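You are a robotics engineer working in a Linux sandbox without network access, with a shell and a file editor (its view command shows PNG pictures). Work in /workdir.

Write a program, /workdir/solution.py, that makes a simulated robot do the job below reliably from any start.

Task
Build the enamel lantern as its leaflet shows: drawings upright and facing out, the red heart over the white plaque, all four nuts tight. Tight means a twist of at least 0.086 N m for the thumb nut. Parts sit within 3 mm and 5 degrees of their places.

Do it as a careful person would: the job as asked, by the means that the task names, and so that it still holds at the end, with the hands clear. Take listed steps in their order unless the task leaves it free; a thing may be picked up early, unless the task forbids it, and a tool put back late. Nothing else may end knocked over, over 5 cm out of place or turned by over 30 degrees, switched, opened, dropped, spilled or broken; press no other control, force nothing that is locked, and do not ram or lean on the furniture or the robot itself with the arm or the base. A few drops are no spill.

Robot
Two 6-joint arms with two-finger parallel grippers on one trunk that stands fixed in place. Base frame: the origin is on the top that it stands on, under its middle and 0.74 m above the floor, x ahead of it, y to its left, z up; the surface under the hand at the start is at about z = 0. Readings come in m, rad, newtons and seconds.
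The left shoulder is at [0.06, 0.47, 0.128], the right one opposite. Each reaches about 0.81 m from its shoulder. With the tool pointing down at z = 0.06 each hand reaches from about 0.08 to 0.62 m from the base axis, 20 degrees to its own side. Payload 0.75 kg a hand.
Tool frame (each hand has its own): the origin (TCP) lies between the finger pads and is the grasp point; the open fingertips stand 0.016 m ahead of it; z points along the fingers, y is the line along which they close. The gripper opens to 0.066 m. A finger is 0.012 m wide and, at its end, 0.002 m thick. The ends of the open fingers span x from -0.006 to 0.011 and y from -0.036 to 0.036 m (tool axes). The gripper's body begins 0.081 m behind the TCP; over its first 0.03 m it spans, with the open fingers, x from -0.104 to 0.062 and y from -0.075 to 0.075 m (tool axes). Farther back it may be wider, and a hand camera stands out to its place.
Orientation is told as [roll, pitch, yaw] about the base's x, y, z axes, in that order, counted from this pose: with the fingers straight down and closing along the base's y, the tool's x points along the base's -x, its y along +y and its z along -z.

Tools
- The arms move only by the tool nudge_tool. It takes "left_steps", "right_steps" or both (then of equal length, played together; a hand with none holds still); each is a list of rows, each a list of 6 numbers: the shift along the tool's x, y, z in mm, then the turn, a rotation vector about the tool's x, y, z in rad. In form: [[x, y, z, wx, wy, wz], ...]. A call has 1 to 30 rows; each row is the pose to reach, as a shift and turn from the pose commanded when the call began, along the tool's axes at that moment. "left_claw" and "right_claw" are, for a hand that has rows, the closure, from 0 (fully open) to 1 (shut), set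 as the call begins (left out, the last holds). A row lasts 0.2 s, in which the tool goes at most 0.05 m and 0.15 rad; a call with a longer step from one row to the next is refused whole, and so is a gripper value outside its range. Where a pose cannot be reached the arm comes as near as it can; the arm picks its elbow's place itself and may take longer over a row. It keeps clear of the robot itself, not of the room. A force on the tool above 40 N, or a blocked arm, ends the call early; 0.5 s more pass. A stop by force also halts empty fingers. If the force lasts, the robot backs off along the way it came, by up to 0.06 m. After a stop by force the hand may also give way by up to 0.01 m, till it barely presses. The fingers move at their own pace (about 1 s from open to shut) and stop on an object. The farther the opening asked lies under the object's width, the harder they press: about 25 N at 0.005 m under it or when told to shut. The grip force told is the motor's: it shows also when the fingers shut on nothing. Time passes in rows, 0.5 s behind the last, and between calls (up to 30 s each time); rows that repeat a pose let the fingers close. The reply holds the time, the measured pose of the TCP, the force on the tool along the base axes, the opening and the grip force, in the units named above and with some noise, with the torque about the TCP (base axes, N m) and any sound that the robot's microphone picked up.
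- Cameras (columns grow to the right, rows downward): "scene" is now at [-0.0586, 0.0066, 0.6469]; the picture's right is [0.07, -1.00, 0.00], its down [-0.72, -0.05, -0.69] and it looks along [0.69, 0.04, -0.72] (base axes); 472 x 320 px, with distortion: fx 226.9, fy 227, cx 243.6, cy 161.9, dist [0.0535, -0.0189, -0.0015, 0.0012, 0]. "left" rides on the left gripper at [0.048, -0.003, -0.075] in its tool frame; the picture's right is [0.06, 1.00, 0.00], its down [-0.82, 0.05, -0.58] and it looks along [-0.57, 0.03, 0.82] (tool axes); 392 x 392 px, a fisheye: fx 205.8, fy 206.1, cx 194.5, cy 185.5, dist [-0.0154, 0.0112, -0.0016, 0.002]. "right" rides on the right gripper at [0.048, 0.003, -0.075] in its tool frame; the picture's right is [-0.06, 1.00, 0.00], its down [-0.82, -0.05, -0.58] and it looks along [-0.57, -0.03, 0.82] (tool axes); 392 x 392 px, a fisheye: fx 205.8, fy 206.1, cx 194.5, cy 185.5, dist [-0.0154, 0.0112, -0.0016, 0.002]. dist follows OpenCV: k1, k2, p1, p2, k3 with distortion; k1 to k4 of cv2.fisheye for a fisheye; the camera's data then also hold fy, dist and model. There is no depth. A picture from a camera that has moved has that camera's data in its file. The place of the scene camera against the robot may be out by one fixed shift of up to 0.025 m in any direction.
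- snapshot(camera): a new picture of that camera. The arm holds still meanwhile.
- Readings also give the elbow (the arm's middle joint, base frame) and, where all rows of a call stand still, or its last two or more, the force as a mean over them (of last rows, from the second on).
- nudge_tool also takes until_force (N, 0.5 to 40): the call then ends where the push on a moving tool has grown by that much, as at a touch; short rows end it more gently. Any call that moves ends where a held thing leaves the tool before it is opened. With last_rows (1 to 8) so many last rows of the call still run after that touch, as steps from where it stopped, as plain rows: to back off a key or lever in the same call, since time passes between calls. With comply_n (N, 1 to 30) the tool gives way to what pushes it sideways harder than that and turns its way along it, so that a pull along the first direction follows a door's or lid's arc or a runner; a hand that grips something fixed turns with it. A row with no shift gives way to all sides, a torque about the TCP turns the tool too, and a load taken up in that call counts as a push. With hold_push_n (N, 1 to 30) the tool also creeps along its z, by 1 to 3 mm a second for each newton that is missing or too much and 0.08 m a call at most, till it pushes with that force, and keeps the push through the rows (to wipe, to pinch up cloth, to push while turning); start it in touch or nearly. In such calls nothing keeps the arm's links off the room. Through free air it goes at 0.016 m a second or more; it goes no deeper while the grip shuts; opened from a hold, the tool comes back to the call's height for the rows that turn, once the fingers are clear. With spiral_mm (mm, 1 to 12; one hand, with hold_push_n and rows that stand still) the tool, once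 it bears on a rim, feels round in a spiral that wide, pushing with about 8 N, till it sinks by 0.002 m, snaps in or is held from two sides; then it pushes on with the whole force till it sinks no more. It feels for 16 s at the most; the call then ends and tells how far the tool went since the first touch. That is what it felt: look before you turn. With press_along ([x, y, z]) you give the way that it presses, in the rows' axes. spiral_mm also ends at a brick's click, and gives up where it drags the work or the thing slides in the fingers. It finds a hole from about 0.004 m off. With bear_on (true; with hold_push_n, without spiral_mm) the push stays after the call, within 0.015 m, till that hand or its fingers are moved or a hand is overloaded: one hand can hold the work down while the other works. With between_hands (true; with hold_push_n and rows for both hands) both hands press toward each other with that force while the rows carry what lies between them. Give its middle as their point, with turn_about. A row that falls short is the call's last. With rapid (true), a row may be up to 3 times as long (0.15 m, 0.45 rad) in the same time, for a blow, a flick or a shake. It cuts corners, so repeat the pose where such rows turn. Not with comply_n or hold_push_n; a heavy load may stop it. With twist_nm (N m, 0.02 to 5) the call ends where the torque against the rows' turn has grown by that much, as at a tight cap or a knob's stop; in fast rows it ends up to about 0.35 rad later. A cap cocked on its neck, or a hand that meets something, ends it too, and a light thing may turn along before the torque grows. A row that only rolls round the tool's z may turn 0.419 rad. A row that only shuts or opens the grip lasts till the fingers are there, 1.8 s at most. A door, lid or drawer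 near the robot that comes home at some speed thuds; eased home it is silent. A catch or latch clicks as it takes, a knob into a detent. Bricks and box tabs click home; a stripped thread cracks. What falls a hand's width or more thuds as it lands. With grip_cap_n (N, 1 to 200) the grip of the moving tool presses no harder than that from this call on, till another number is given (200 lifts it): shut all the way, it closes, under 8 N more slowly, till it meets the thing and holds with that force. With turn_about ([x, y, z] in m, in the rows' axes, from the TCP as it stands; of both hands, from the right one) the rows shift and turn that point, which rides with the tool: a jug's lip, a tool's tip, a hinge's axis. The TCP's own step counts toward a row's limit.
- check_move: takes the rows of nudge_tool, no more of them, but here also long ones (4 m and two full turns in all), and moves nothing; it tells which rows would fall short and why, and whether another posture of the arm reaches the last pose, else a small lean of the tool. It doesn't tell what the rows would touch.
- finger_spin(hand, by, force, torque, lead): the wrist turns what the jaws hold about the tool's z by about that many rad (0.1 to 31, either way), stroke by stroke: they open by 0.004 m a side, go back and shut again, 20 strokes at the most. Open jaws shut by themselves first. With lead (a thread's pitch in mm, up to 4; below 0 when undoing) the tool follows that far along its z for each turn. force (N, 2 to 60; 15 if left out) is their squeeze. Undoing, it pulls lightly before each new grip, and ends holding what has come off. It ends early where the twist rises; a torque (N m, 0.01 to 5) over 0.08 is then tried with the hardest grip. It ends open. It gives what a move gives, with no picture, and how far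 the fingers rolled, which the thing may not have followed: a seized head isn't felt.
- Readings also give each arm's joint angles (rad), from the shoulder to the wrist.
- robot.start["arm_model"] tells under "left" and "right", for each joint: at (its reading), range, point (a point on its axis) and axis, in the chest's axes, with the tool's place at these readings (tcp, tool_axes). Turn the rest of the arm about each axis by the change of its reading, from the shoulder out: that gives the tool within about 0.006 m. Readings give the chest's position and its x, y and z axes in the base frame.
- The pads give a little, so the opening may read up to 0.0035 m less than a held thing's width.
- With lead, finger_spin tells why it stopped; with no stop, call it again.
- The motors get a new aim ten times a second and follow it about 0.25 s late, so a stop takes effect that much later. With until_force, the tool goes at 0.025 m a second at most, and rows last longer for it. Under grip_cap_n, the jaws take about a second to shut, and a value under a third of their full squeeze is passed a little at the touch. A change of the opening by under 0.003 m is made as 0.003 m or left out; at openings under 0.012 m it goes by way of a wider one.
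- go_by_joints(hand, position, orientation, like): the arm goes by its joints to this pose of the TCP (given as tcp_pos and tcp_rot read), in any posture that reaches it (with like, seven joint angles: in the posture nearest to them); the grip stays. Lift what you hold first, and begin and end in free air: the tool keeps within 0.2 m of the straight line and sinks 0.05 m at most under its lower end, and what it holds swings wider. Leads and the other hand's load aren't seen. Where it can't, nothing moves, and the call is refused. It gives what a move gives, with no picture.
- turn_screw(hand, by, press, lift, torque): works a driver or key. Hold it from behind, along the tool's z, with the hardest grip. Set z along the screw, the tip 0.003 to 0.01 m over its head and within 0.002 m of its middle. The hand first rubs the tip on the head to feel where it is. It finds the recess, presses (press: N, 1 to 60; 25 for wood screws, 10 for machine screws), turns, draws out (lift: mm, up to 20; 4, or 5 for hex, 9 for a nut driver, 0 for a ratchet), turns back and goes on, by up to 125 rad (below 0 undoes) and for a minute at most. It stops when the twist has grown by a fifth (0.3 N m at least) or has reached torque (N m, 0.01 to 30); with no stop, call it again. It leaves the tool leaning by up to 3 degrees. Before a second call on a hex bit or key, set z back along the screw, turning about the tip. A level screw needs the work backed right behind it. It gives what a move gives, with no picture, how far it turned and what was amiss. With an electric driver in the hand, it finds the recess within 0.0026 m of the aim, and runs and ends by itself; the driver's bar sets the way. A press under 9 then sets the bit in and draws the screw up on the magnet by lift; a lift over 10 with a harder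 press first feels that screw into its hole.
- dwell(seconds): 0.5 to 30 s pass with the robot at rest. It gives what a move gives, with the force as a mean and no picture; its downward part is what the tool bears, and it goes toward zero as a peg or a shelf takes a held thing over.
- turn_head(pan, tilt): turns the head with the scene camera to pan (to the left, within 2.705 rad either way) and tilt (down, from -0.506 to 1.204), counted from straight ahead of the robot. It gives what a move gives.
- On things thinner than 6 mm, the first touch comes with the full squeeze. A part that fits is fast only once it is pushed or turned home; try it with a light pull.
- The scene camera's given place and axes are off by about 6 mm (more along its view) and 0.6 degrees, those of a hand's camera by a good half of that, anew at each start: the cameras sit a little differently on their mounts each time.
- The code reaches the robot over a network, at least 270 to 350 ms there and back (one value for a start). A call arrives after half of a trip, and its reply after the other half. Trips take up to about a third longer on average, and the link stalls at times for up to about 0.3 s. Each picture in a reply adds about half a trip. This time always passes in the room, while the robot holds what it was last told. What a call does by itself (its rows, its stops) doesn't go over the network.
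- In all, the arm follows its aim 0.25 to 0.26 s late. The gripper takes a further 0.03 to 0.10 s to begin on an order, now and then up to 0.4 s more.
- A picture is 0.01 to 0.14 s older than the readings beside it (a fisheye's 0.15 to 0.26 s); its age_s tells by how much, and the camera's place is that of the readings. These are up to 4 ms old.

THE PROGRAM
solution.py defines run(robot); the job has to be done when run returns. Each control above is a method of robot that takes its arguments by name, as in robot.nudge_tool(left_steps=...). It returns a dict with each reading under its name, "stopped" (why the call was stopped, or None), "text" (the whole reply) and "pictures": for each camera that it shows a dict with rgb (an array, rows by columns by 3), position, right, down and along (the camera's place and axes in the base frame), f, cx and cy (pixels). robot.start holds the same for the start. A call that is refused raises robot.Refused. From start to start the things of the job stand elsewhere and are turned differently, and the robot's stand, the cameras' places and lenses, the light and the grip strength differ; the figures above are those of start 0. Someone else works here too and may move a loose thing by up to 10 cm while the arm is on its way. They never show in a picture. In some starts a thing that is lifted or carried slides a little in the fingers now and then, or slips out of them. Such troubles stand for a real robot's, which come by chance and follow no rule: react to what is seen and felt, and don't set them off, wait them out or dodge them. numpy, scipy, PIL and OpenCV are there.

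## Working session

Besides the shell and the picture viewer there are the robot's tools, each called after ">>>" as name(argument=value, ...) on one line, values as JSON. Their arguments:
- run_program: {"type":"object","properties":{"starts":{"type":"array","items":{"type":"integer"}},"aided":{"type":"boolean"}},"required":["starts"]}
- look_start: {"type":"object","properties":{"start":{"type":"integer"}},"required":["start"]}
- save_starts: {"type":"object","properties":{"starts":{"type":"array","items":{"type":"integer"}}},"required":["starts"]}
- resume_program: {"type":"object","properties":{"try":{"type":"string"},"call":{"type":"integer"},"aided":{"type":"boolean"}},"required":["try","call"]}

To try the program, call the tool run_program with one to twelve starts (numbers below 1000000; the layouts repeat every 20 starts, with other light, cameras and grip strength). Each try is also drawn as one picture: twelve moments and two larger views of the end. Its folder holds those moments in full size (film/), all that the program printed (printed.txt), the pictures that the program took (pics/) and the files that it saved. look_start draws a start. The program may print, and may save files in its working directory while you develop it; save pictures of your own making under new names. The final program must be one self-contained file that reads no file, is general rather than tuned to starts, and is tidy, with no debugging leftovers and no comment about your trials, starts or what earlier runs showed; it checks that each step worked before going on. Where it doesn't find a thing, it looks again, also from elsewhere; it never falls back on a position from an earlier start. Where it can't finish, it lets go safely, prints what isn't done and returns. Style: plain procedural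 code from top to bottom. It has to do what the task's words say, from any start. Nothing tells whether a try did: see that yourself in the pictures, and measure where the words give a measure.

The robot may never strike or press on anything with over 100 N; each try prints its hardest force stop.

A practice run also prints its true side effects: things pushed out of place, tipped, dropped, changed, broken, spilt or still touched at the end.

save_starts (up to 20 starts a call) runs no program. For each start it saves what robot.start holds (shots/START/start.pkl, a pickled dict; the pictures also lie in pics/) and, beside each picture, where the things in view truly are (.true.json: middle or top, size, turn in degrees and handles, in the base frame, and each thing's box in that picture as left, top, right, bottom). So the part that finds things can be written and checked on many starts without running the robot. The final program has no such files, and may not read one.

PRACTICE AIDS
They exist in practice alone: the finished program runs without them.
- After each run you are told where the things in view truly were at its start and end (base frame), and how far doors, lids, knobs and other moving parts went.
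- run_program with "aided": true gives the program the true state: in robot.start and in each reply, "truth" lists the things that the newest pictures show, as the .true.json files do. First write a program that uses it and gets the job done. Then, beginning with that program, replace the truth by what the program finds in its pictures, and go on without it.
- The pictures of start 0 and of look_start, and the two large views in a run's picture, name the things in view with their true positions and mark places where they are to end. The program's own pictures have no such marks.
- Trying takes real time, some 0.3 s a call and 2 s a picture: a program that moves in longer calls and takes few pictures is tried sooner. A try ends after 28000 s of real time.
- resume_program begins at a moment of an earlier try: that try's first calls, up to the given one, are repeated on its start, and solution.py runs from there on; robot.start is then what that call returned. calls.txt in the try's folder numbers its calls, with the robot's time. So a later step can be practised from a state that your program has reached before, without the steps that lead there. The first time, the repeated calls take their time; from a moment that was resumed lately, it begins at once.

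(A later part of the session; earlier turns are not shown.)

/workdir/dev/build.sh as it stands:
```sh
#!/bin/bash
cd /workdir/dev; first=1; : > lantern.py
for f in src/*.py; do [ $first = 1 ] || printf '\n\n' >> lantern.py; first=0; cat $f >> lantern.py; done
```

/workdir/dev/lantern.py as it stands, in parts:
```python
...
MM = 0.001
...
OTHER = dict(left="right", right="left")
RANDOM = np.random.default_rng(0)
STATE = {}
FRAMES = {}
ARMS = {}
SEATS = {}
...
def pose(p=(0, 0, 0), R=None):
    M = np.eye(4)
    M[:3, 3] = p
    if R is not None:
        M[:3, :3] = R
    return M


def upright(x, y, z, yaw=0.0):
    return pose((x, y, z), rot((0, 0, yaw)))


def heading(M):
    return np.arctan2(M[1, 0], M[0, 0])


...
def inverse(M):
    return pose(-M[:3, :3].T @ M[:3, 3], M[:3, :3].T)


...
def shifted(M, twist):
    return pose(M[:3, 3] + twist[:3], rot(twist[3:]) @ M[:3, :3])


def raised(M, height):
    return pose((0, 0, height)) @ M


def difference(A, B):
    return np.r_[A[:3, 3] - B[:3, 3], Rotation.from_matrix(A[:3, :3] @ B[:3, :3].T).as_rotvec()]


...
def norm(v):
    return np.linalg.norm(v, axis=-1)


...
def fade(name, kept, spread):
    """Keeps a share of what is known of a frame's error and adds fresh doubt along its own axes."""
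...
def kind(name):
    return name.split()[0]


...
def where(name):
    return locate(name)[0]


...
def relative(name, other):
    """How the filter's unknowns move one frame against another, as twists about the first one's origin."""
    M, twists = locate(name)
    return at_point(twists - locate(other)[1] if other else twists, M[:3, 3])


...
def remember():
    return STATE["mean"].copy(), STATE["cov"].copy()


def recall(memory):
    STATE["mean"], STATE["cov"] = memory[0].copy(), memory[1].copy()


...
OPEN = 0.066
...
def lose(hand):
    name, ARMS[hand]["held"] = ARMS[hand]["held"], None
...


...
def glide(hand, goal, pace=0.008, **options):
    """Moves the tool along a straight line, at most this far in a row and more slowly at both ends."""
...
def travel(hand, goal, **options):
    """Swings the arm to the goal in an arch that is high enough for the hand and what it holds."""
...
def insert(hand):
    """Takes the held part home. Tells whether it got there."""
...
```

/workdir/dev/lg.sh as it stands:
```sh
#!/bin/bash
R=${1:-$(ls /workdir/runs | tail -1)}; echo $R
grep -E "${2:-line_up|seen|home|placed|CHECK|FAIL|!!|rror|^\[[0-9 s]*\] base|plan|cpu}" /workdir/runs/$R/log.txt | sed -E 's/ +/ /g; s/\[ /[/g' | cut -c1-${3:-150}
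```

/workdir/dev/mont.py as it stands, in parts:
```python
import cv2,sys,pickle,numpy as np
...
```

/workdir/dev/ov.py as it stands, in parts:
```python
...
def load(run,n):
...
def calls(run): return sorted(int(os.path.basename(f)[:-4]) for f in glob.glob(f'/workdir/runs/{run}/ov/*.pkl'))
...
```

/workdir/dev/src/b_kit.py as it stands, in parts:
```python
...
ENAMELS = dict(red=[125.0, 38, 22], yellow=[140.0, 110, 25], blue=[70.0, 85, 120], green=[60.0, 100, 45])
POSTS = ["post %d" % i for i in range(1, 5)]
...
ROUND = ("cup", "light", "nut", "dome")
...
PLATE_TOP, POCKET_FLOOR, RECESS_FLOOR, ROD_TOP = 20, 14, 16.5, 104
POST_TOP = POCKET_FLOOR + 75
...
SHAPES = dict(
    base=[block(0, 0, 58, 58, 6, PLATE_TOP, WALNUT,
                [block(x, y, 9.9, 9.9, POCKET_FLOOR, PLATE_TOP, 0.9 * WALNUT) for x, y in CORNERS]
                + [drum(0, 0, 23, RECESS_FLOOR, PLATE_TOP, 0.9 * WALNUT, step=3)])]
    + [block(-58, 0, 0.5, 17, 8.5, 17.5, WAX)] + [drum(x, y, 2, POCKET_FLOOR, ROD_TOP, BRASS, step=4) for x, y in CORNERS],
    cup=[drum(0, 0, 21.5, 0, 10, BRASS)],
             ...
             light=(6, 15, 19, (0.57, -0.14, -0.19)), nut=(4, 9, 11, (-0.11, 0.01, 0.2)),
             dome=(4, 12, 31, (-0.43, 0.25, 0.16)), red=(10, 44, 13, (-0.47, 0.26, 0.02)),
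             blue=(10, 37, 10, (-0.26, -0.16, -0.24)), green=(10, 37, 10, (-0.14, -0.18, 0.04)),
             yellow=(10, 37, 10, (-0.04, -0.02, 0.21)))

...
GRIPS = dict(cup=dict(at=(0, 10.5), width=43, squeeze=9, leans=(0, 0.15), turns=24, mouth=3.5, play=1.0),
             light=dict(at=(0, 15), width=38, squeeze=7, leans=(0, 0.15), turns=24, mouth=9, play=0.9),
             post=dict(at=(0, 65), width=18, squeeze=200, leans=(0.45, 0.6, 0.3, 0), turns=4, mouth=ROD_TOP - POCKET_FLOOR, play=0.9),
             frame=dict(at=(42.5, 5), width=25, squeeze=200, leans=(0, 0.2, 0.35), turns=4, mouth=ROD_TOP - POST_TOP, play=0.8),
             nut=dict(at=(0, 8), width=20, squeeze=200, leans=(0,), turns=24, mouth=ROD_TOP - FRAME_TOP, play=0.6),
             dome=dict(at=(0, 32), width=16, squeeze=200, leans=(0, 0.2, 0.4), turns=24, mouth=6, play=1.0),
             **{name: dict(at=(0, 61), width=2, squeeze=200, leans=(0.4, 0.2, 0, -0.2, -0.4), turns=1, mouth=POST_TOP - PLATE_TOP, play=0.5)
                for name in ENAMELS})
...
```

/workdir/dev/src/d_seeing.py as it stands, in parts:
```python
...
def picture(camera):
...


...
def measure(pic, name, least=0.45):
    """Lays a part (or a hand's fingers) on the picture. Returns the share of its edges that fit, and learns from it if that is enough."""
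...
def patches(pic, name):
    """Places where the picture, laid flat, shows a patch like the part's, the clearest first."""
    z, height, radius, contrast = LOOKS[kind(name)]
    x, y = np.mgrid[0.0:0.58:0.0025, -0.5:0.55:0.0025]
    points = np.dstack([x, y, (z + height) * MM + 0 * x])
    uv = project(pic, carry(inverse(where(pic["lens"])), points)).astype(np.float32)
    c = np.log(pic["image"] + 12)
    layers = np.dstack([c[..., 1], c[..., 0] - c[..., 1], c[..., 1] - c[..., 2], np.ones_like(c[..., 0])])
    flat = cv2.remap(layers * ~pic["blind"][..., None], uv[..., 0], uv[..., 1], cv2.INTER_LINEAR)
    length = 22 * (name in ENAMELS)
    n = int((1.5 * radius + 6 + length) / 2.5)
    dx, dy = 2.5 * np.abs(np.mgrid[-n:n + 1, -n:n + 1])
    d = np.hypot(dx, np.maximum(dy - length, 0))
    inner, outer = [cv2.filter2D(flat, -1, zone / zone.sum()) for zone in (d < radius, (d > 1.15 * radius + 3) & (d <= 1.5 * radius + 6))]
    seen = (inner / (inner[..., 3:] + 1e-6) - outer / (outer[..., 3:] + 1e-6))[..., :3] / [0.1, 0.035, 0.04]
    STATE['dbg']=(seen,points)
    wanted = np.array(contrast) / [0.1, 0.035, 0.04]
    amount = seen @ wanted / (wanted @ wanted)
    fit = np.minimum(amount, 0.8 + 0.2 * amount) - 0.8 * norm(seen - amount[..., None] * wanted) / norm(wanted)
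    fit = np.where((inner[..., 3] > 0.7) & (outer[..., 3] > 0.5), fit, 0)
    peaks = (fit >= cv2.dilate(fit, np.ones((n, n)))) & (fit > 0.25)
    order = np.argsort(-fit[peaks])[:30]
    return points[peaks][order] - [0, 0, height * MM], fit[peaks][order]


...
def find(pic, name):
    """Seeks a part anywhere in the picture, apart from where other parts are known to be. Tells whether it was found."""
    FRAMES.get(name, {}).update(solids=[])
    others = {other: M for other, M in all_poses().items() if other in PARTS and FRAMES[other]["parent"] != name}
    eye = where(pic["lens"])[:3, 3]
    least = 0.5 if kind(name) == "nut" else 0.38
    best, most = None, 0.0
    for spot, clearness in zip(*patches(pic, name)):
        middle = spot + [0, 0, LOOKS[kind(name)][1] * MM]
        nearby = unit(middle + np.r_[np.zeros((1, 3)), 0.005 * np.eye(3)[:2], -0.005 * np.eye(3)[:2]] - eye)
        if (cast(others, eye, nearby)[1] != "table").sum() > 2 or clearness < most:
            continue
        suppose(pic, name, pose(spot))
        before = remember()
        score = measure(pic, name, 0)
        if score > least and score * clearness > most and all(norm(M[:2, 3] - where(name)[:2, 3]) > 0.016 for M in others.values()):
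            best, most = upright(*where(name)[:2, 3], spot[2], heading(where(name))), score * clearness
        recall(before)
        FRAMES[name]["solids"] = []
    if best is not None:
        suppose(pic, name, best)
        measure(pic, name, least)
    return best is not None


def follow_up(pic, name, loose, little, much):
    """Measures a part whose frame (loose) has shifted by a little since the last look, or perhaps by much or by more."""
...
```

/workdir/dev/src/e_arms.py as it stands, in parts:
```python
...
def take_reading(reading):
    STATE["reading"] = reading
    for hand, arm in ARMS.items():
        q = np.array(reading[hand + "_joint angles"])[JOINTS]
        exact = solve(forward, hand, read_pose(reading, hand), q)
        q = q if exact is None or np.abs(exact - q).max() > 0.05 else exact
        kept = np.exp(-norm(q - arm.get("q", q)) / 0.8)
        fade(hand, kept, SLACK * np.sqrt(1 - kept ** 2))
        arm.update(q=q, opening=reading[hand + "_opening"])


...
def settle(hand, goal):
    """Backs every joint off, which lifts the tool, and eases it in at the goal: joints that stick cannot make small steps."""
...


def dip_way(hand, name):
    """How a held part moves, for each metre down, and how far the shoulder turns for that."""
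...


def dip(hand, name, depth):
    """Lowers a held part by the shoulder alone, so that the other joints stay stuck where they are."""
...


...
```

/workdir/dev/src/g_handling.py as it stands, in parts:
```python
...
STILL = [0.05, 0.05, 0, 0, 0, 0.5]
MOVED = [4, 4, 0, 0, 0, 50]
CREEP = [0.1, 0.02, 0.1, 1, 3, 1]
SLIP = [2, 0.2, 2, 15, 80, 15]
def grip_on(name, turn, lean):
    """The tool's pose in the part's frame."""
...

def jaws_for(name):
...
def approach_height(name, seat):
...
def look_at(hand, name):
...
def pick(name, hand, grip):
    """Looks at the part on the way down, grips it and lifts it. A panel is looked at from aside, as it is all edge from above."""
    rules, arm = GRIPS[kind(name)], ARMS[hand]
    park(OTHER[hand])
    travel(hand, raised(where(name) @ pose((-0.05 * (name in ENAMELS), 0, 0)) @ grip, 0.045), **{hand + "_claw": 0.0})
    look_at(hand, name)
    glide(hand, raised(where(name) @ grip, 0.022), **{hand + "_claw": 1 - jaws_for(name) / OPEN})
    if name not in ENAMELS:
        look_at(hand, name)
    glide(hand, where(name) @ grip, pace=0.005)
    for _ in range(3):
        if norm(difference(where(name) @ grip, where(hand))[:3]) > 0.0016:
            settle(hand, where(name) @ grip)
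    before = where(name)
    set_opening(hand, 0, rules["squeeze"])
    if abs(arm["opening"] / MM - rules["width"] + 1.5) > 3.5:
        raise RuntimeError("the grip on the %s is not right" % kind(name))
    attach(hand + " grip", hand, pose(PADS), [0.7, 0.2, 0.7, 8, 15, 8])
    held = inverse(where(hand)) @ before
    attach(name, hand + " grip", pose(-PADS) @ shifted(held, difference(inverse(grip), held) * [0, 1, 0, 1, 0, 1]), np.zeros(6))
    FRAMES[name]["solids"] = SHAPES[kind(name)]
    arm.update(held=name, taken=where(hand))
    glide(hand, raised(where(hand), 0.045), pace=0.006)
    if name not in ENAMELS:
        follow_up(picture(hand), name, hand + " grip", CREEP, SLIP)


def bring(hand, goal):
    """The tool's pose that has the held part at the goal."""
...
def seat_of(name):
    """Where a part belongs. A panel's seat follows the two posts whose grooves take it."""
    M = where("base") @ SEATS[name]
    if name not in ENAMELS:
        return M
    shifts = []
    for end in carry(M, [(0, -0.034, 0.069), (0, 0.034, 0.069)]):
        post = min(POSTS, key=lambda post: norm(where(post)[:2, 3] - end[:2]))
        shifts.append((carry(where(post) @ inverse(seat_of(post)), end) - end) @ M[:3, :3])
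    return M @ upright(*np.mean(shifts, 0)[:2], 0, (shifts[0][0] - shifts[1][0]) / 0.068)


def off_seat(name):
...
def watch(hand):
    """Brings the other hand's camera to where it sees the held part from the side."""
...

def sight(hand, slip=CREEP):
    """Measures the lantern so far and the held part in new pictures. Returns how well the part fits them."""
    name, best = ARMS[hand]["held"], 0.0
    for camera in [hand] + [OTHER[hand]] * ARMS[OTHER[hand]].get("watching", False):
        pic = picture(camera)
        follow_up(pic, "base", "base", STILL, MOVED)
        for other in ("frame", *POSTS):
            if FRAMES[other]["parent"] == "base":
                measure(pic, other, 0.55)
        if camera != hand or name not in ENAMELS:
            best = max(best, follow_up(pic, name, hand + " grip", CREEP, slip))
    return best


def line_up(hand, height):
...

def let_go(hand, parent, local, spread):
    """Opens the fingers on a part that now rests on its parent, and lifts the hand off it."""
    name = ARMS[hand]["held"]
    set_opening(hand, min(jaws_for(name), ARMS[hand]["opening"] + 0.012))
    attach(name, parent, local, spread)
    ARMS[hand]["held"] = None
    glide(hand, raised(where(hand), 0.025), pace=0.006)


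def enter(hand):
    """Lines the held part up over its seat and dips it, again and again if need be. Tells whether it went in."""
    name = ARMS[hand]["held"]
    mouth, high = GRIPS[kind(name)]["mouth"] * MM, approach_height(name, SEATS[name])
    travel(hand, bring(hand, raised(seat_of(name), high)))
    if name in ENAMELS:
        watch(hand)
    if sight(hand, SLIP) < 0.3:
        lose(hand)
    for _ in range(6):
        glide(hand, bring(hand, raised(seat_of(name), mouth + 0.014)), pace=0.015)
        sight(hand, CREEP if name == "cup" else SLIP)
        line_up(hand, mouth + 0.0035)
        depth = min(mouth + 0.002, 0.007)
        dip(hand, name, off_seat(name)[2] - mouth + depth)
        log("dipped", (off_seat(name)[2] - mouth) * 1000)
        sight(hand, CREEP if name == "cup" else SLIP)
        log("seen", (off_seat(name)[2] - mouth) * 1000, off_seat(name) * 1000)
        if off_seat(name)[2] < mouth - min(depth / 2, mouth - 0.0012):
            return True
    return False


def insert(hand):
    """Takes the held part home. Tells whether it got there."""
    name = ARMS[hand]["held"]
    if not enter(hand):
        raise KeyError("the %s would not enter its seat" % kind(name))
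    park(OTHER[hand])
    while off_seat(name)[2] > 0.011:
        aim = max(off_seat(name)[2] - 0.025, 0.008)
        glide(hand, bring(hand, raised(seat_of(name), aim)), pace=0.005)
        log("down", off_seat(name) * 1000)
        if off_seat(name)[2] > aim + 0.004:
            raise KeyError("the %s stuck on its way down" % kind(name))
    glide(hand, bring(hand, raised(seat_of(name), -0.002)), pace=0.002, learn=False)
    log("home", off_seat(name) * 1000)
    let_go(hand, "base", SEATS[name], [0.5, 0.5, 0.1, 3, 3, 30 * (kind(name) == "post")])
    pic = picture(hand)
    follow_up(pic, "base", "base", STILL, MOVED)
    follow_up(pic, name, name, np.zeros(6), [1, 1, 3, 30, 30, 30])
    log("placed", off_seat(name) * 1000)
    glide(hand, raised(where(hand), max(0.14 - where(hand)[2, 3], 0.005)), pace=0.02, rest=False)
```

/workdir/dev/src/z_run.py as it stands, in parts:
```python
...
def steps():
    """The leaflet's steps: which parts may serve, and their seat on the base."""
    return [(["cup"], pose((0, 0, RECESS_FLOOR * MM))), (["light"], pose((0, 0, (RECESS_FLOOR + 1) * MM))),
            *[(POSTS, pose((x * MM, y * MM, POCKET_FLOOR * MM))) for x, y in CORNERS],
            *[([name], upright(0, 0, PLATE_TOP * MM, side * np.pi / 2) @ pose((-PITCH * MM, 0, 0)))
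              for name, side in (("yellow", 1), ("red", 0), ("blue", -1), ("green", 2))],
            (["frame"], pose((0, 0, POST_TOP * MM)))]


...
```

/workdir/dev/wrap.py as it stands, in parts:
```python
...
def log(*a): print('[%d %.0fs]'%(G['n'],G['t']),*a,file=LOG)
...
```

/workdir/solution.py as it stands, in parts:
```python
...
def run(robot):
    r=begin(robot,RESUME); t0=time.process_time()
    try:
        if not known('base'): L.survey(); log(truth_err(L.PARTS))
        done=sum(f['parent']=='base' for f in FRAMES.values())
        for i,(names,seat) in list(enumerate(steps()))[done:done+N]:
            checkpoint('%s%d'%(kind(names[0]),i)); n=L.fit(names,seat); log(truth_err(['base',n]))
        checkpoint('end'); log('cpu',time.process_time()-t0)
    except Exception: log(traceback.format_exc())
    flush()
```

View /workdir/tmp/a.png

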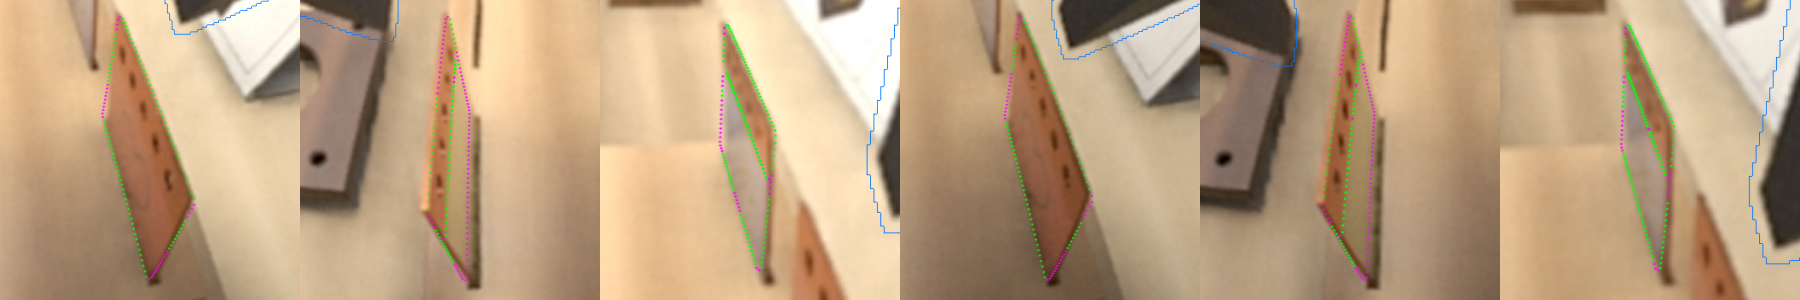

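```bash
cd /workdir; python - <<'E'
def sub(f,a,b,c=1):
    s=open('dev/src/'+f).read(); assert a in s,(f,a); open('dev/src/'+f,'w').write(s.replace(a,b,c))
sub('d_seeing.py',"    STATE['dbg']=(seen,points)\n",'')
sub('b_kit.py','(-0.47, 0.26, 0.02)','(-0.59, 0.37, 0.05)')
sub('b_kit.py','(-0.26, -0.16, -0.24)','(-0.33, -0.24, -0.29)')
sub('b_kit.py','(-0.14, -0.18, 0.04)','(-0.13, -0.31, 0.04)')
sub('b_kit.py','(-0.04, -0.02, 0.21)','(-0.01, -0.07, 0.24)')
sub('d_seeing.py','''        if score > least and score * clearness > most and''','''        if score > least and score ** 2 * clearness > most and''')
sub('d_seeing.py','''heading(where(name))), score * clearness''','''heading(where(name))), score ** 2 * clearness''')
sub('g_handling.py','''    travel(hand, raised(where(name) @ pose((-0.05 * (name in ENAMELS), 0, 0)) @ grip, 0.045), **{hand + "_claw": 0.0})
    look_at(hand, name)
    glide(hand, raised(where(name) @ grip, 0.022), **{hand + "_claw": 1 - jaws_for(name) / OPEN})
    if name not in ENAMELS:
''','''    view = pose((-0.015, 0, 0)) @ grip_on(name, 0, 0.15) if name in ENAMELS else grip
    travel(hand, raised(where(name) @ view, 0.045), **{hand + "_claw": 0.0})
    look_at(hand, name)
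    (travel if name in ENAMELS else glide)(hand, raised(where(name) @ grip, 0.022), **{hand + "_claw": 1 - jaws_for(name) / OPEN})
    if name not in ENAMELS:
''')
sub('g_handling.py','A panel is looked at from aside, as it is all edge from above.','A panel is looked at from the front, as it is all edge from above.')
sub('g_handling.py','''            best = max(best, follow_up(pic, name, hand + " grip", CREEP, slip))
    return best
''','''            best = max(best, follow_up(pic, name, hand + " grip", CREEP, slip))
    if best < 0.45:
        raise KeyError("the %s is not seen in the hand as it should be" % kind(name))
''')
sub('g_handling.py',' Returns how well the part fits them.','')
sub('g_handling.py','''    if sight(hand, SLIP) < 0.3:
        lose(hand)
''','''    sight(hand, SLIP)
''')
sub('z_run.py','upright(0, 0, PLATE_TOP * MM, side','upright(0, 0, (POST_TOP - 70) * MM, side')
sub('b_kit.py','mouth=POST_TOP - PLATE_TOP','mouth=70')
sub('g_handling.py','(0, -0.034, 0.069), (0, 0.034, 0.069)','(0, -0.034, 0.07), (0, 0.034, 0.07)')
E
bash dev/build.sh; python dev/t_find.py "range(20)" | sed -E 's/(po|nu|ba|fr|do|li|cu) [0-9]{1,3}\/[0-9.]+ ?//g' | cut -c1-170 | awk '{printf "%s %s %s %s %s|", $1,$6,$8,$10,$12}'; sed -i 's/^        done=sum/        if RESUME and "fresh" in globals(): look_round([])\n        done=sum/; s/^N=.*/N=4;fresh=1/' solution.py
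```

```text
0 12/0.84 12/0.78 12/0.84 11/0.89|1 20/0.87 19/0.78 20/0.85 21/0.85|2 10/0.87 10/0.78 10/0.87 9/0.82|3 11/0.87 10/0.88 10/0.85 12/0.88|4 13/0.87 13/0.88 12/0.88 13/0.83|5 29/0.85 27/0.91 27/0.87 27/0.81|6 4/0.85 4/0.88 3/0.89 3/0.85|7 13/0.87 13/0.90 13/0.87 13/0.88|8 15/0.88 14/0.83 15/0.87 15/0.90|9 22/0.86 22/0.84 22/0.88 22/0.84|10 18/0.86 17/0.90 17/0.85 17/0.86|11 16/0.88 17/0.86 16/0.85 15/0.85|12 13/0.83 12/0.88 13/0.85 12/0.84|13 15/0.65 15/0.90 14/0.86 15/0.83|14 15/0.90 16/0.89 15/0.90 16/0.90|15 18/0.85 19/0.88 18/0.84 18/0.82|16 16/0.87 16/0.87 15/0.88 17/0.86|17 25/0.87 24/0.85 24/0.89 23/0.90|18 16/0.87 16/0.88 16/0.87 15/0.88|19 10/0.87 10/0.80 10/0.85 10/0.86|
```

>>> resume_program(try="019_start9", call=275, aided=true)

```text
start 9: the program ran to its end; ended at 695 s after 21 calls; force stops 0; side effects: lantern red is still touched; picture: runs/021_start9/film.png
truly, at the start (base frame, m): lantern base middle [0.18, 0.01, 0.057], turned -90.0 degrees; candle cup middle [0.218, 0.141, 0.011], turned -151.0 degrees; tea light middle [0.205, 0.215, 0.015], turned 90.0 degrees; grooved post middle [0.29, 0.125, 0.058], turned -90.0 degrees; grooved post middle [0.29, 0.185, 0.058], turned -90.0 degrees; grooved post middle [0.29, 0.245, 0.058], turned -90.0 degrees; grooved post middle [0.29, 0.305, 0.058], turned -90.0 degrees; red heart panel middle [0.299, -0.23, 0.045], turned -90.0 degrees; yellow star panel middle [0.233, -0.13, 0.045], turned -90.0 degrees; green leaf panel middle [0.233, -0.23, 0.045], turned -90.0 degrees; blue flower panel middle [0.299, -0.13, 0.045], turned -90.0 degrees; top frame middle [0.13, -0.175, 0.019], turned -90.0 degrees; copper dome middle [0.304, 0.395, 0.018], turned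 147.0 degrees; thumb nut middle [0.115, 0.125, 0.014], turned 90.0 degrees; thumb nut middle [0.115, 0.185, 0.014], turned 90.0 degrees; thumb nut middle [0.115, 0.245, 0.014], turned 90.0 degrees
truly, at the end (base frame, m): lantern base middle [0.18, 0.009, 0.057], turned -88.0 degrees; candle cup middle [0.18, 0.01, 0.027], turned 135.0 degrees; tea light middle [0.18, 0.01, 0.032], turned -76.0 degrees; grooved post middle [0.137, 0.049, 0.057], turned -87.0 degrees; grooved post middle [0.219, 0.052, 0.057], turned -88.0 degrees; grooved post middle [0.141, -0.034, 0.057], turned -88.0 degrees; grooved post middle [0.223, -0.03, 0.057], turned -178.0 degrees; red heart panel middle [0.14, 0.007, 0.131], turned -88.0 degrees; yellow star panel middle [0.182, -0.032, 0.059], turned 3.0 degrees; green leaf panel middle [0.23, -0.23, 0.045], turned -90.0 degrees; top frame middle [0.13, -0.175, 0.019], turned -90.0 degrees; copper dome middle [0.304, 0.395, 0.018], turned 147.0 degrees; thumb nut middle [0.115, 0.125, 0.014], turned 90.0 degrees; thumb nut middle [0.115, 0.185, 0.014], turned 90.0 degrees; thumb nut middle [0.115, 0.245, 0.014], turned 90.0 degrees; thumb nut middle [0.141, 0.285, 0.014], turned -164.0 degrees
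```

```bash
cd /workdir; bash dev/lg.sh "" "line_up|seen|home|placed|CHECK|FAIL|!!|rror|^\[[0-9 s]*\] base|plan|cpu|down" | sed 's/ sd .*//'
```

```text
021_start9
[278 645s] CHECKPOINT red7
[278 645s] plan red right [296.1 -237.7 81.7 316.1 -311.9 1552.5]
[293 688s] line_up red [-0.5 -2.2 -12.5 5.8 5.7 -2.8]
 line_up(hand, mouth + 0.0035)
 File "/workdir/dev/lantern.py", line 1047, in line_up
 raise KeyError("the %s is not seen in the hand as it should be" % kind(name))
KeyError: 'the red is not seen in the hand as it should be'
```

```bash
cd /workdir; grep -E "^\[(28[0-9]|29[0-9]) " runs/021_start9/log.txt | sed -E 's/ +/ /g; s/dq \[[^]]*\]//' | cut -c1-130 | head -60; python dev/ovc.py 021_start9 281:red,290:red,293:red,296:red,296:red! 320
```

```text
[280 652s] pic right red=0.77
[282 661s] travel r 25 at [ 296. -237.5 104.1] miss [ 0.2 -0.1 0.4]  F [ 1.1 1.2 -1. ] op 17.5
[283 663s] glide r 7 at [ 297.2 -237.5 82.6] miss [ 1.3 -0.1 0.8]  F [ 4.5 2.4 -0.3] op 17.5
[285 669s] glide r 12 at [ 297.5 -237.7 128.1] miss [-0.1 -0.5 0.3]  F [1.6 0. 0. ] op 0.5
[286 674s] travel r 14 at [137.9 -0.8 184.2] miss [ -2.1 -2.6 -10.1]  F [-1. -3.2 -2.4] op 0.5
[288 684s] travel l 35 at [ 40.3 105.3 120.6] miss [ 0.9 2.3 -5.7]  F [-2.1 -0.8 -1.3] op 65.5
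[289 684s] pic right base=0.75 post1=0.58 post2=0.38 post3=0.56 post4=0.58
[290 684s] pic left base=0.66 post1=0.57 post2=0.54 post3=0.49 post4=0.54 red=0.85
[291 688s] glide r 1 at [141.1 3.4 180. ] miss [1.1 1.1 0.9]  F [-0.3 3.1 1.1] op 0.5
[292 688s] pic right base=0.76 post1=0.61 post2=0.39 post3=0.54 post4=0.60
[293 688s] line_up red [ -0.5 -2.2 -12.5 5.8 5.7 -2.8] sd [ 0.8 0.7 0.3 8.1 10.8 7.2]
[293 688s] pic left base=0.61 post1=0.60 post2=0.50 post3=0.35 post4=0.50 red=0.80
[294 693s] settle r 11 at [140.8 -0.5 168.4] miss [-0.2 -1.3 0.8]  F [-0.8 -2.6 -2.1] op 0.5
[295 693s] pic right base=0.67 post1=0.51 post2=0.38 post3=0.56 post4=0.58
[296 693s] Traceback (most recent call last):
[296 693s] pic left base=0.69 post1=0.62 post2=0.56 post3=0.23 post4=0.53 red=0.33Traceback (most recent call last):
  File "/workdir/dev/ovc.py", line 12, in <module>
    *run,n,name=item.split(':'); pic,d=load(run[0] if run else sys.argv[1],int(n)); raw=name.endswith('!'); names=name.rstrip('!').replace('_',' ').split('+')
                                       ~~~~^^^^^^^^^^^^^^^^^^^^^^^^^^^^^^^^^^^^^^^
  File "/workdir/dev/ov.py", line 8, in load
    d=pickle.load(open(fs[ns.index(n)],'rb'))
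                          ~~~~~~~~^^^
ValueError: 281 is not in list
```

View /workdir/tmp/a.png

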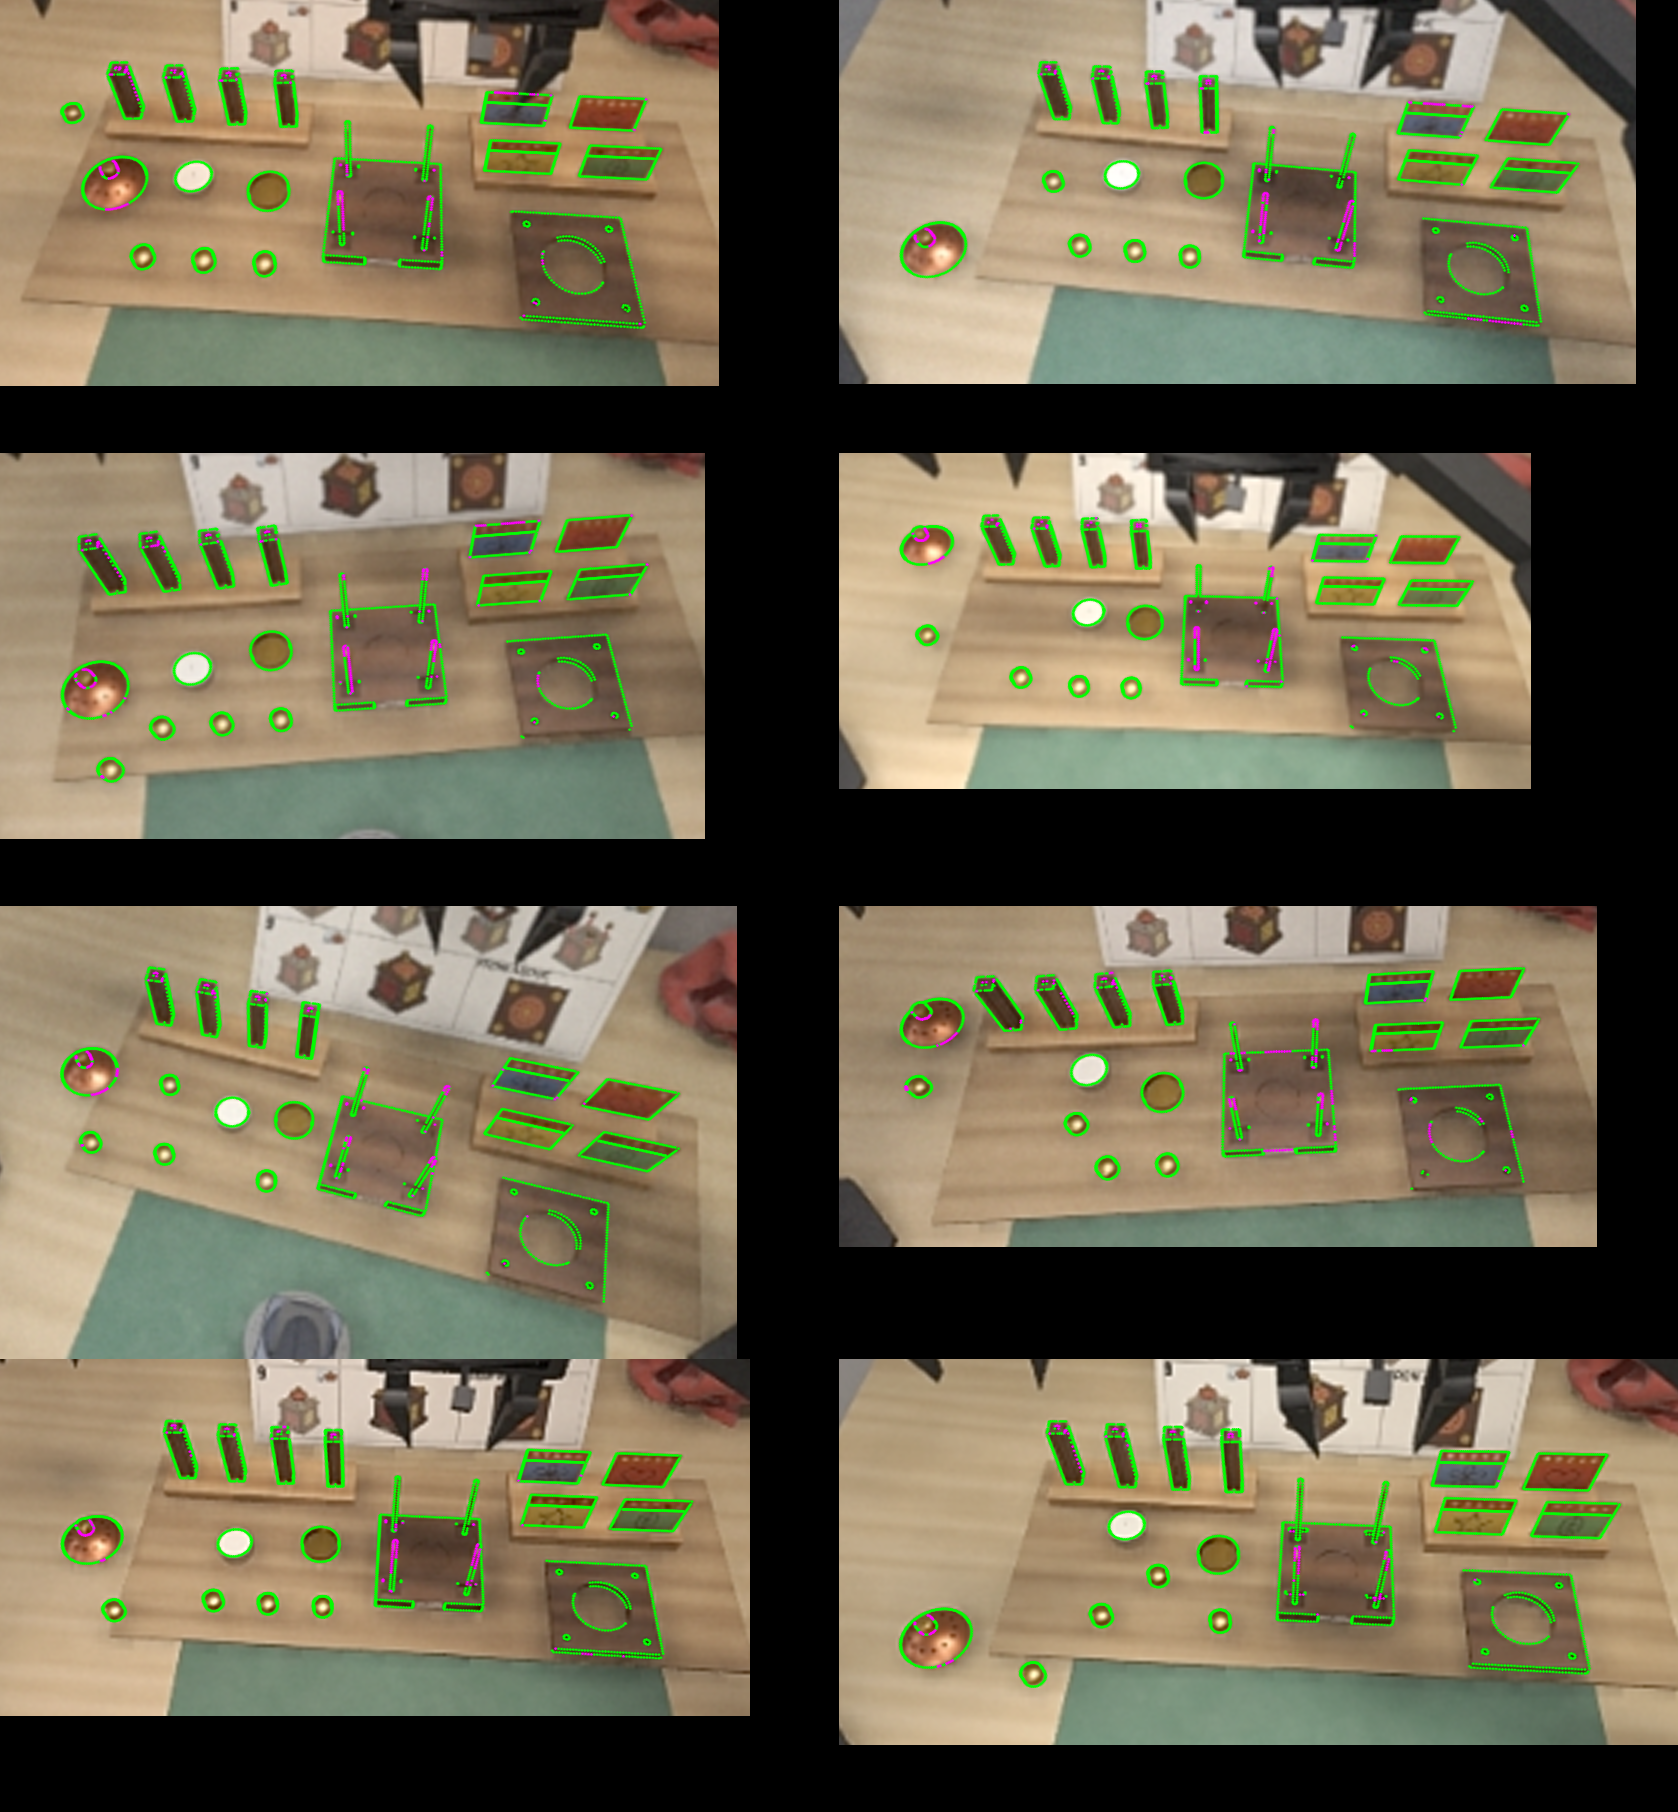

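```bash
cd /workdir; sed -i 's#^mont(ims\[:8\].*#if len(sys.argv)>2: mont(ims[:8],"tmp/a.png",cols=2,f=1,flip=False)#' dev/t_find.py; python dev/ovc.py 021_start9 280:red,290:red,293:red,296:red,296:red! 320
```

```text
(no output)
```

View /workdir/tmp/a.png

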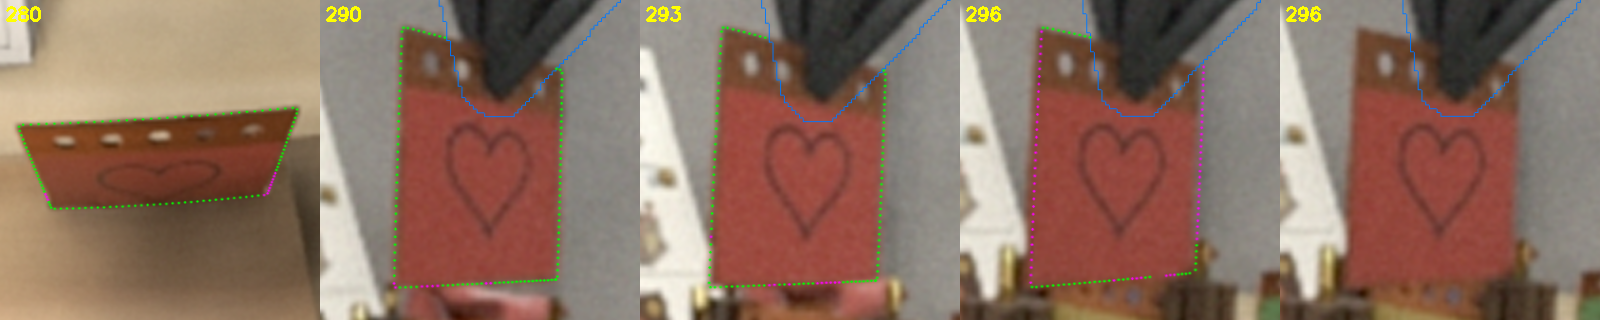

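```bash
cd /workdir; cat > dev/t_x.py <<'E'
import sys; sys.path.insert(0,'/workdir/dev')
from ov import *
np.set_printoptions(precision=2,suppress=True,linewidth=200)
for run,name in (('019_start9','yellow'),('021_start9','red')):
    cs=[c for c in calls(run) if c>=(237 if name=='yellow' else 289) and c<266+40*(name=='red')]
    load(run,cs[1]); mem=L.remember(); F0={k:dict(v) for k,v in L.FRAMES.items()}
    for c in cs:
        pic,d=load(run,c); L.recall(mem); cam=d['cam']
        P0=L.inverse(L.where('base'))@L.where(name)
        L.fade(cam,1,[2,2,2,10,10,10]); s=L.measure(pic,'base',0); s=L.measure(pic,'base',0)
        if cam=='left': L.fade('right',1,[2,2,2,10,10,10]); s2=L.measure(pic,name,0)
        else: s2=0
        P1=L.inverse(L.where('base'))@L.where(name)
        print(run[:3],c,cam[0],'%.2f %.2f'%(s,s2),L.difference(P1,P0)*1000)
E
python dev/t_x.py
```

```text
019 237 r 0.69 0.00 [ 0.03  0.28  0.15 -1.65 -0.59  3.15]
019 238 l 0.76 0.75 [-0.46  0.25  0.06 -0.09 -0.23 -1.12]
019 240 r 0.66 0.00 [-0.43  0.34  0.25 -4.7  -1.8   2.07]
019 241 l 0.78 0.67 [-0.79  0.97 -0.02  0.8   1.87 -1.89]
019 243 r 0.60 0.00 [-0.24  0.5   0.18 -2.6  -4.19  0.21]
019 244 l 0.76 0.68 [-0.81  0.64 -0.14  2.94 -0.3  -3.64]
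019 246 r 0.63 0.00 [-0.25  0.06  0.13 -0.82 -1.12  1.95]
019 247 l 0.77 0.69 [-1.07  0.77 -0.05  0.75  0.94 -1.41]
019 249 r 0.61 0.00 [-0.27 -0.03  0.09 -0.18 -1.59  0.32]
019 250 l 0.76 0.71 [-0.88  0.2  -0.04  2.5  -0.54 -4.61]
019 252 r 0.60 0.00 [-0.15  0.36 -0.07 -0.39 -2.41  1.63]
019 253 l 0.76 0.70 [-0.58  0.92 -0.06  0.51  0.7  -1.2 ]
019 255 r 0.59 0.00 [ 0.02  0.28  0.14 -1.4  -3.11  0.8 ]
019 256 l 0.76 0.67 [-0.59  0.5  -0.15  0.22  0.06 -1.51]
019 258 r 0.63 0.00 [ 0.2   0.12  0.06 -0.94 -2.51  0.64]
019 259 l 0.75 0.71 [-0.41  0.34 -0.33  1.28 -2.36 -3.19]
019 261 r 0.61 0.00 [-0.14  0.36  0.27 -2.26 -2.34  2.52]
019 262 l 0.76 0.66 [-0.65 -0.11 -0.26  1.4  -0.7  -4.25]
019 264 r 0.63 0.00 [-0.14  0.43  0.1  -2.99 -2.14  1.83]
019 265 l 0.75 0.68 [-0.56 -0.54 -0.55 -1.7  -1.06 -2.93]
021 289 r 0.74 0.00 [ 0.15  0.17  0.15 -1.88  0.74  1.74]
021 290 l 0.67 0.85 [ 0.51 -0.24 -0.21 -2.54 -0.58  4.51]
021 292 r 0.77 0.00 [-0.05  0.57  0.37 -1.95  0.36  0.68]
021 293 l 0.67 0.79 [ 0.28 -0.41 -0.02 -5.98 -0.99  1.02]
021 295 r 0.68 0.00 [ 0.03 -0.    0.32 -3.08  1.98  2.31]
021 296 l 0.69 0.73 [ 0.92  0.47  0.51 -0.76  0.45 -0.63]
```

```bash
cd /workdir; python - <<'E'
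def sub(f,a,b,c=1):
    s=open('dev/src/'+f).read(); assert a in s,(f,a); open('dev/src/'+f,'w').write(s.replace(a,b,c))
sub('e_arms.py','''np.exp(-norm(q - arm.get("q", q)) / 0.8)''','''np.exp(-norm(q - arm.get("q", q)) / 0.8 - min(20 * norm(q - arm.get("q", q)), 0.2))''')
s=open('dev/src/g_handling.py').read()
a=s.index('def sight('); b=s.index('def let_go(')
s=s[:a]+'''def sight(hand):
    """Measures the lantern so far and the held part in new pictures. Tells whether the part was seen."""
    name, best = ARMS[hand]["held"], 0.0
    slip = np.array(SLIP) * (0.1 if name == "cup" and off_seat(name)[2] < 0.03 else 1)
    for camera in [hand] + [OTHER[hand]] * ARMS[OTHER[hand]].get("watching", False):
        pic = picture(camera)
        follow_up(pic, "base", "base", STILL, MOVED)
        for other in ("frame", *POSTS):
            if FRAMES[other]["parent"] == "base":
                measure(pic, other, 0.55)
        if camera != hand or name not in ENAMELS:
            best = max(best, follow_up(pic, name, hand + " grip", CREEP, slip))
    return best > 0.45


def line_up(hand, height):
    """Holds the part at this height, looking and correcting until a dip would take it into its seat. Tells whether it got so far."""
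    name = ARMS[hand]["held"]
    rules = GRIPS[kind(name)]
    for tries in range(12):
        if not sight(hand):
            return False
        slant = dip_way(hand, name)[0] * [1, 1, 0, 0, 0, 0] * (height - rules["mouth"] * MM)
        goal = shifted(raised(seat_of(name), height), -slant)
        miss = difference(goal, where(name))
        log("line_up", name, miss * 1000, "sd", np.sqrt(np.diag(relative(name, "base") @ STATE["cov"] @ relative(name, "base").T)) * 1000)
        aside = norm(miss[:2]) + abs(miss[5]) * SHAPES[kind(name)][0]["half"][1] * (kind(name) not in ROUND)
        if aside < (0.5 + 0.1 * tries) * rules["play"] * MM and abs(miss[2]) < 0.002 and norm(miss[3:5]) < 0.02:
            return True
        settle(hand, bring(hand, goal))
    return False


'''+s[b:]
a=s.index('def enter('); b=s.index('def insert(')
s=s[:a]+'''def enter(hand):
    """Lines the held part up over its seat and dips it, again and again if need be. Tells whether it went in."""
    name = ARMS[hand]["held"]
    mouth, high = GRIPS[kind(name)]["mouth"] * MM, approach_height(name, SEATS[name])
    depth = min(mouth + 0.002, 0.007)
    travel(hand, bring(hand, raised(seat_of(name), high)))
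    if name in ENAMELS:
        watch(hand)
    for _ in range(8):
        if sight(hand):
            glide(hand, bring(hand, raised(seat_of(name), mouth + 0.014)), pace=0.015)
            if line_up(hand, mouth + 0.0035):
                dip(hand, name, off_seat(name)[2] - mouth + depth)
                log("dipped", (off_seat(name)[2] - mouth) * 1000)
                if sight(hand) and off_seat(name)[2] < mouth - min(depth / 2, mouth - 0.0012):
                    log("seen", (off_seat(name)[2] - mouth) * 1000, off_seat(name) * 1000)
                    return True
                log("seen NOT IN", (off_seat(name)[2] - mouth) * 1000, off_seat(name) * 1000)
        glide(hand, raised(where(hand), high + RANDOM.uniform(0, 0.015) - off_seat(name)[2]), pace=0.01)
    return False


'''+s[b:]
s=s.replace('mouth=70, play=0.5','mouth=70, play=0.8')
open('dev/src/g_handling.py','w').write(s)
sub('b_kit.py','mouth=70, play=0.5','mouth=70, play=0.9')
E
bash dev/build.sh; sed -i "s#^RESUME=.*#RESUME='021_start9/ck_red7.pkl'#; s/^N=.*/N=4/" solution.py
```

```text
(no output)
```

>>> resume_program(try="021_start9", call=278, aided=true)

```text
start 9: the program ran to its end; ended at 1082 s after 224 calls; force stops 0; side effects: lantern blue is still touched; picture: runs/022_start9/film.png
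truly, at the start (base frame, m): lantern base middle [0.18, 0.01, 0.057], turned -90.0 degrees; candle cup middle [0.218, 0.141, 0.011], turned -151.0 degrees; tea light middle [0.205, 0.215, 0.015], turned 90.0 degrees; grooved post middle [0.29, 0.125, 0.058], turned -90.0 degrees; grooved post middle [0.29, 0.185, 0.058], turned -90.0 degrees; grooved post middle [0.29, 0.245, 0.058], turned -90.0 degrees; grooved post middle [0.29, 0.305, 0.058], turned -90.0 degrees; red heart panel middle [0.299, -0.23, 0.045], turned -90.0 degrees; yellow star panel middle [0.233, -0.13, 0.045], turned -90.0 degrees; green leaf panel middle [0.233, -0.23, 0.045], turned -90.0 degrees; blue flower panel middle [0.299, -0.13, 0.045], turned -90.0 degrees; top frame middle [0.13, -0.175, 0.019], turned -90.0 degrees; copper dome middle [0.304, 0.395, 0.018], turned 147.0 degrees; thumb nut middle [0.115, 0.125, 0.014], turned 90.0 degrees; thumb nut middle [0.115, 0.185, 0.014], turned 90.0 degrees; thumb nut middle [0.115, 0.245, 0.014], turned 90.0 degrees
truly, at the end (base frame, m): lantern base middle [0.18, 0.009, 0.057], turned -88.0 degrees; candle cup middle [0.18, 0.01, 0.027], turned 135.0 degrees; tea light middle [0.18, 0.011, 0.032], turned -76.0 degrees; grooved post middle [0.138, 0.049, 0.057], turned -87.0 degrees; grooved post middle [0.22, 0.052, 0.057], turned -88.0 degrees; grooved post middle [0.141, -0.033, 0.057], turned -88.0 degrees; grooved post middle [0.223, -0.03, 0.057], turned -178.0 degrees; red heart panel middle [0.139, 0.009, 0.059], turned -88.0 degrees; yellow star panel middle [0.182, -0.032, 0.059], turned 3.0 degrees; green leaf panel middle [0.229, -0.231, 0.045], turned -90.0 degrees; blue flower panel middle [0.18, 0.055, 0.158],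 turned -177.0 degrees; top frame middle [0.13, -0.175, 0.019], turned -90.0 degrees; copper dome middle [0.304, 0.395, 0.018], turned 147.0 degrees; thumb nut middle [0.115, 0.125, 0.014], turned 90.0 degrees; thumb nut middle [0.115, 0.185, 0.014], turned 90.0 degrees; thumb nut middle [0.115, 0.245, 0.014], turned 90.0 degrees
the blue is no longer in the right hand
```

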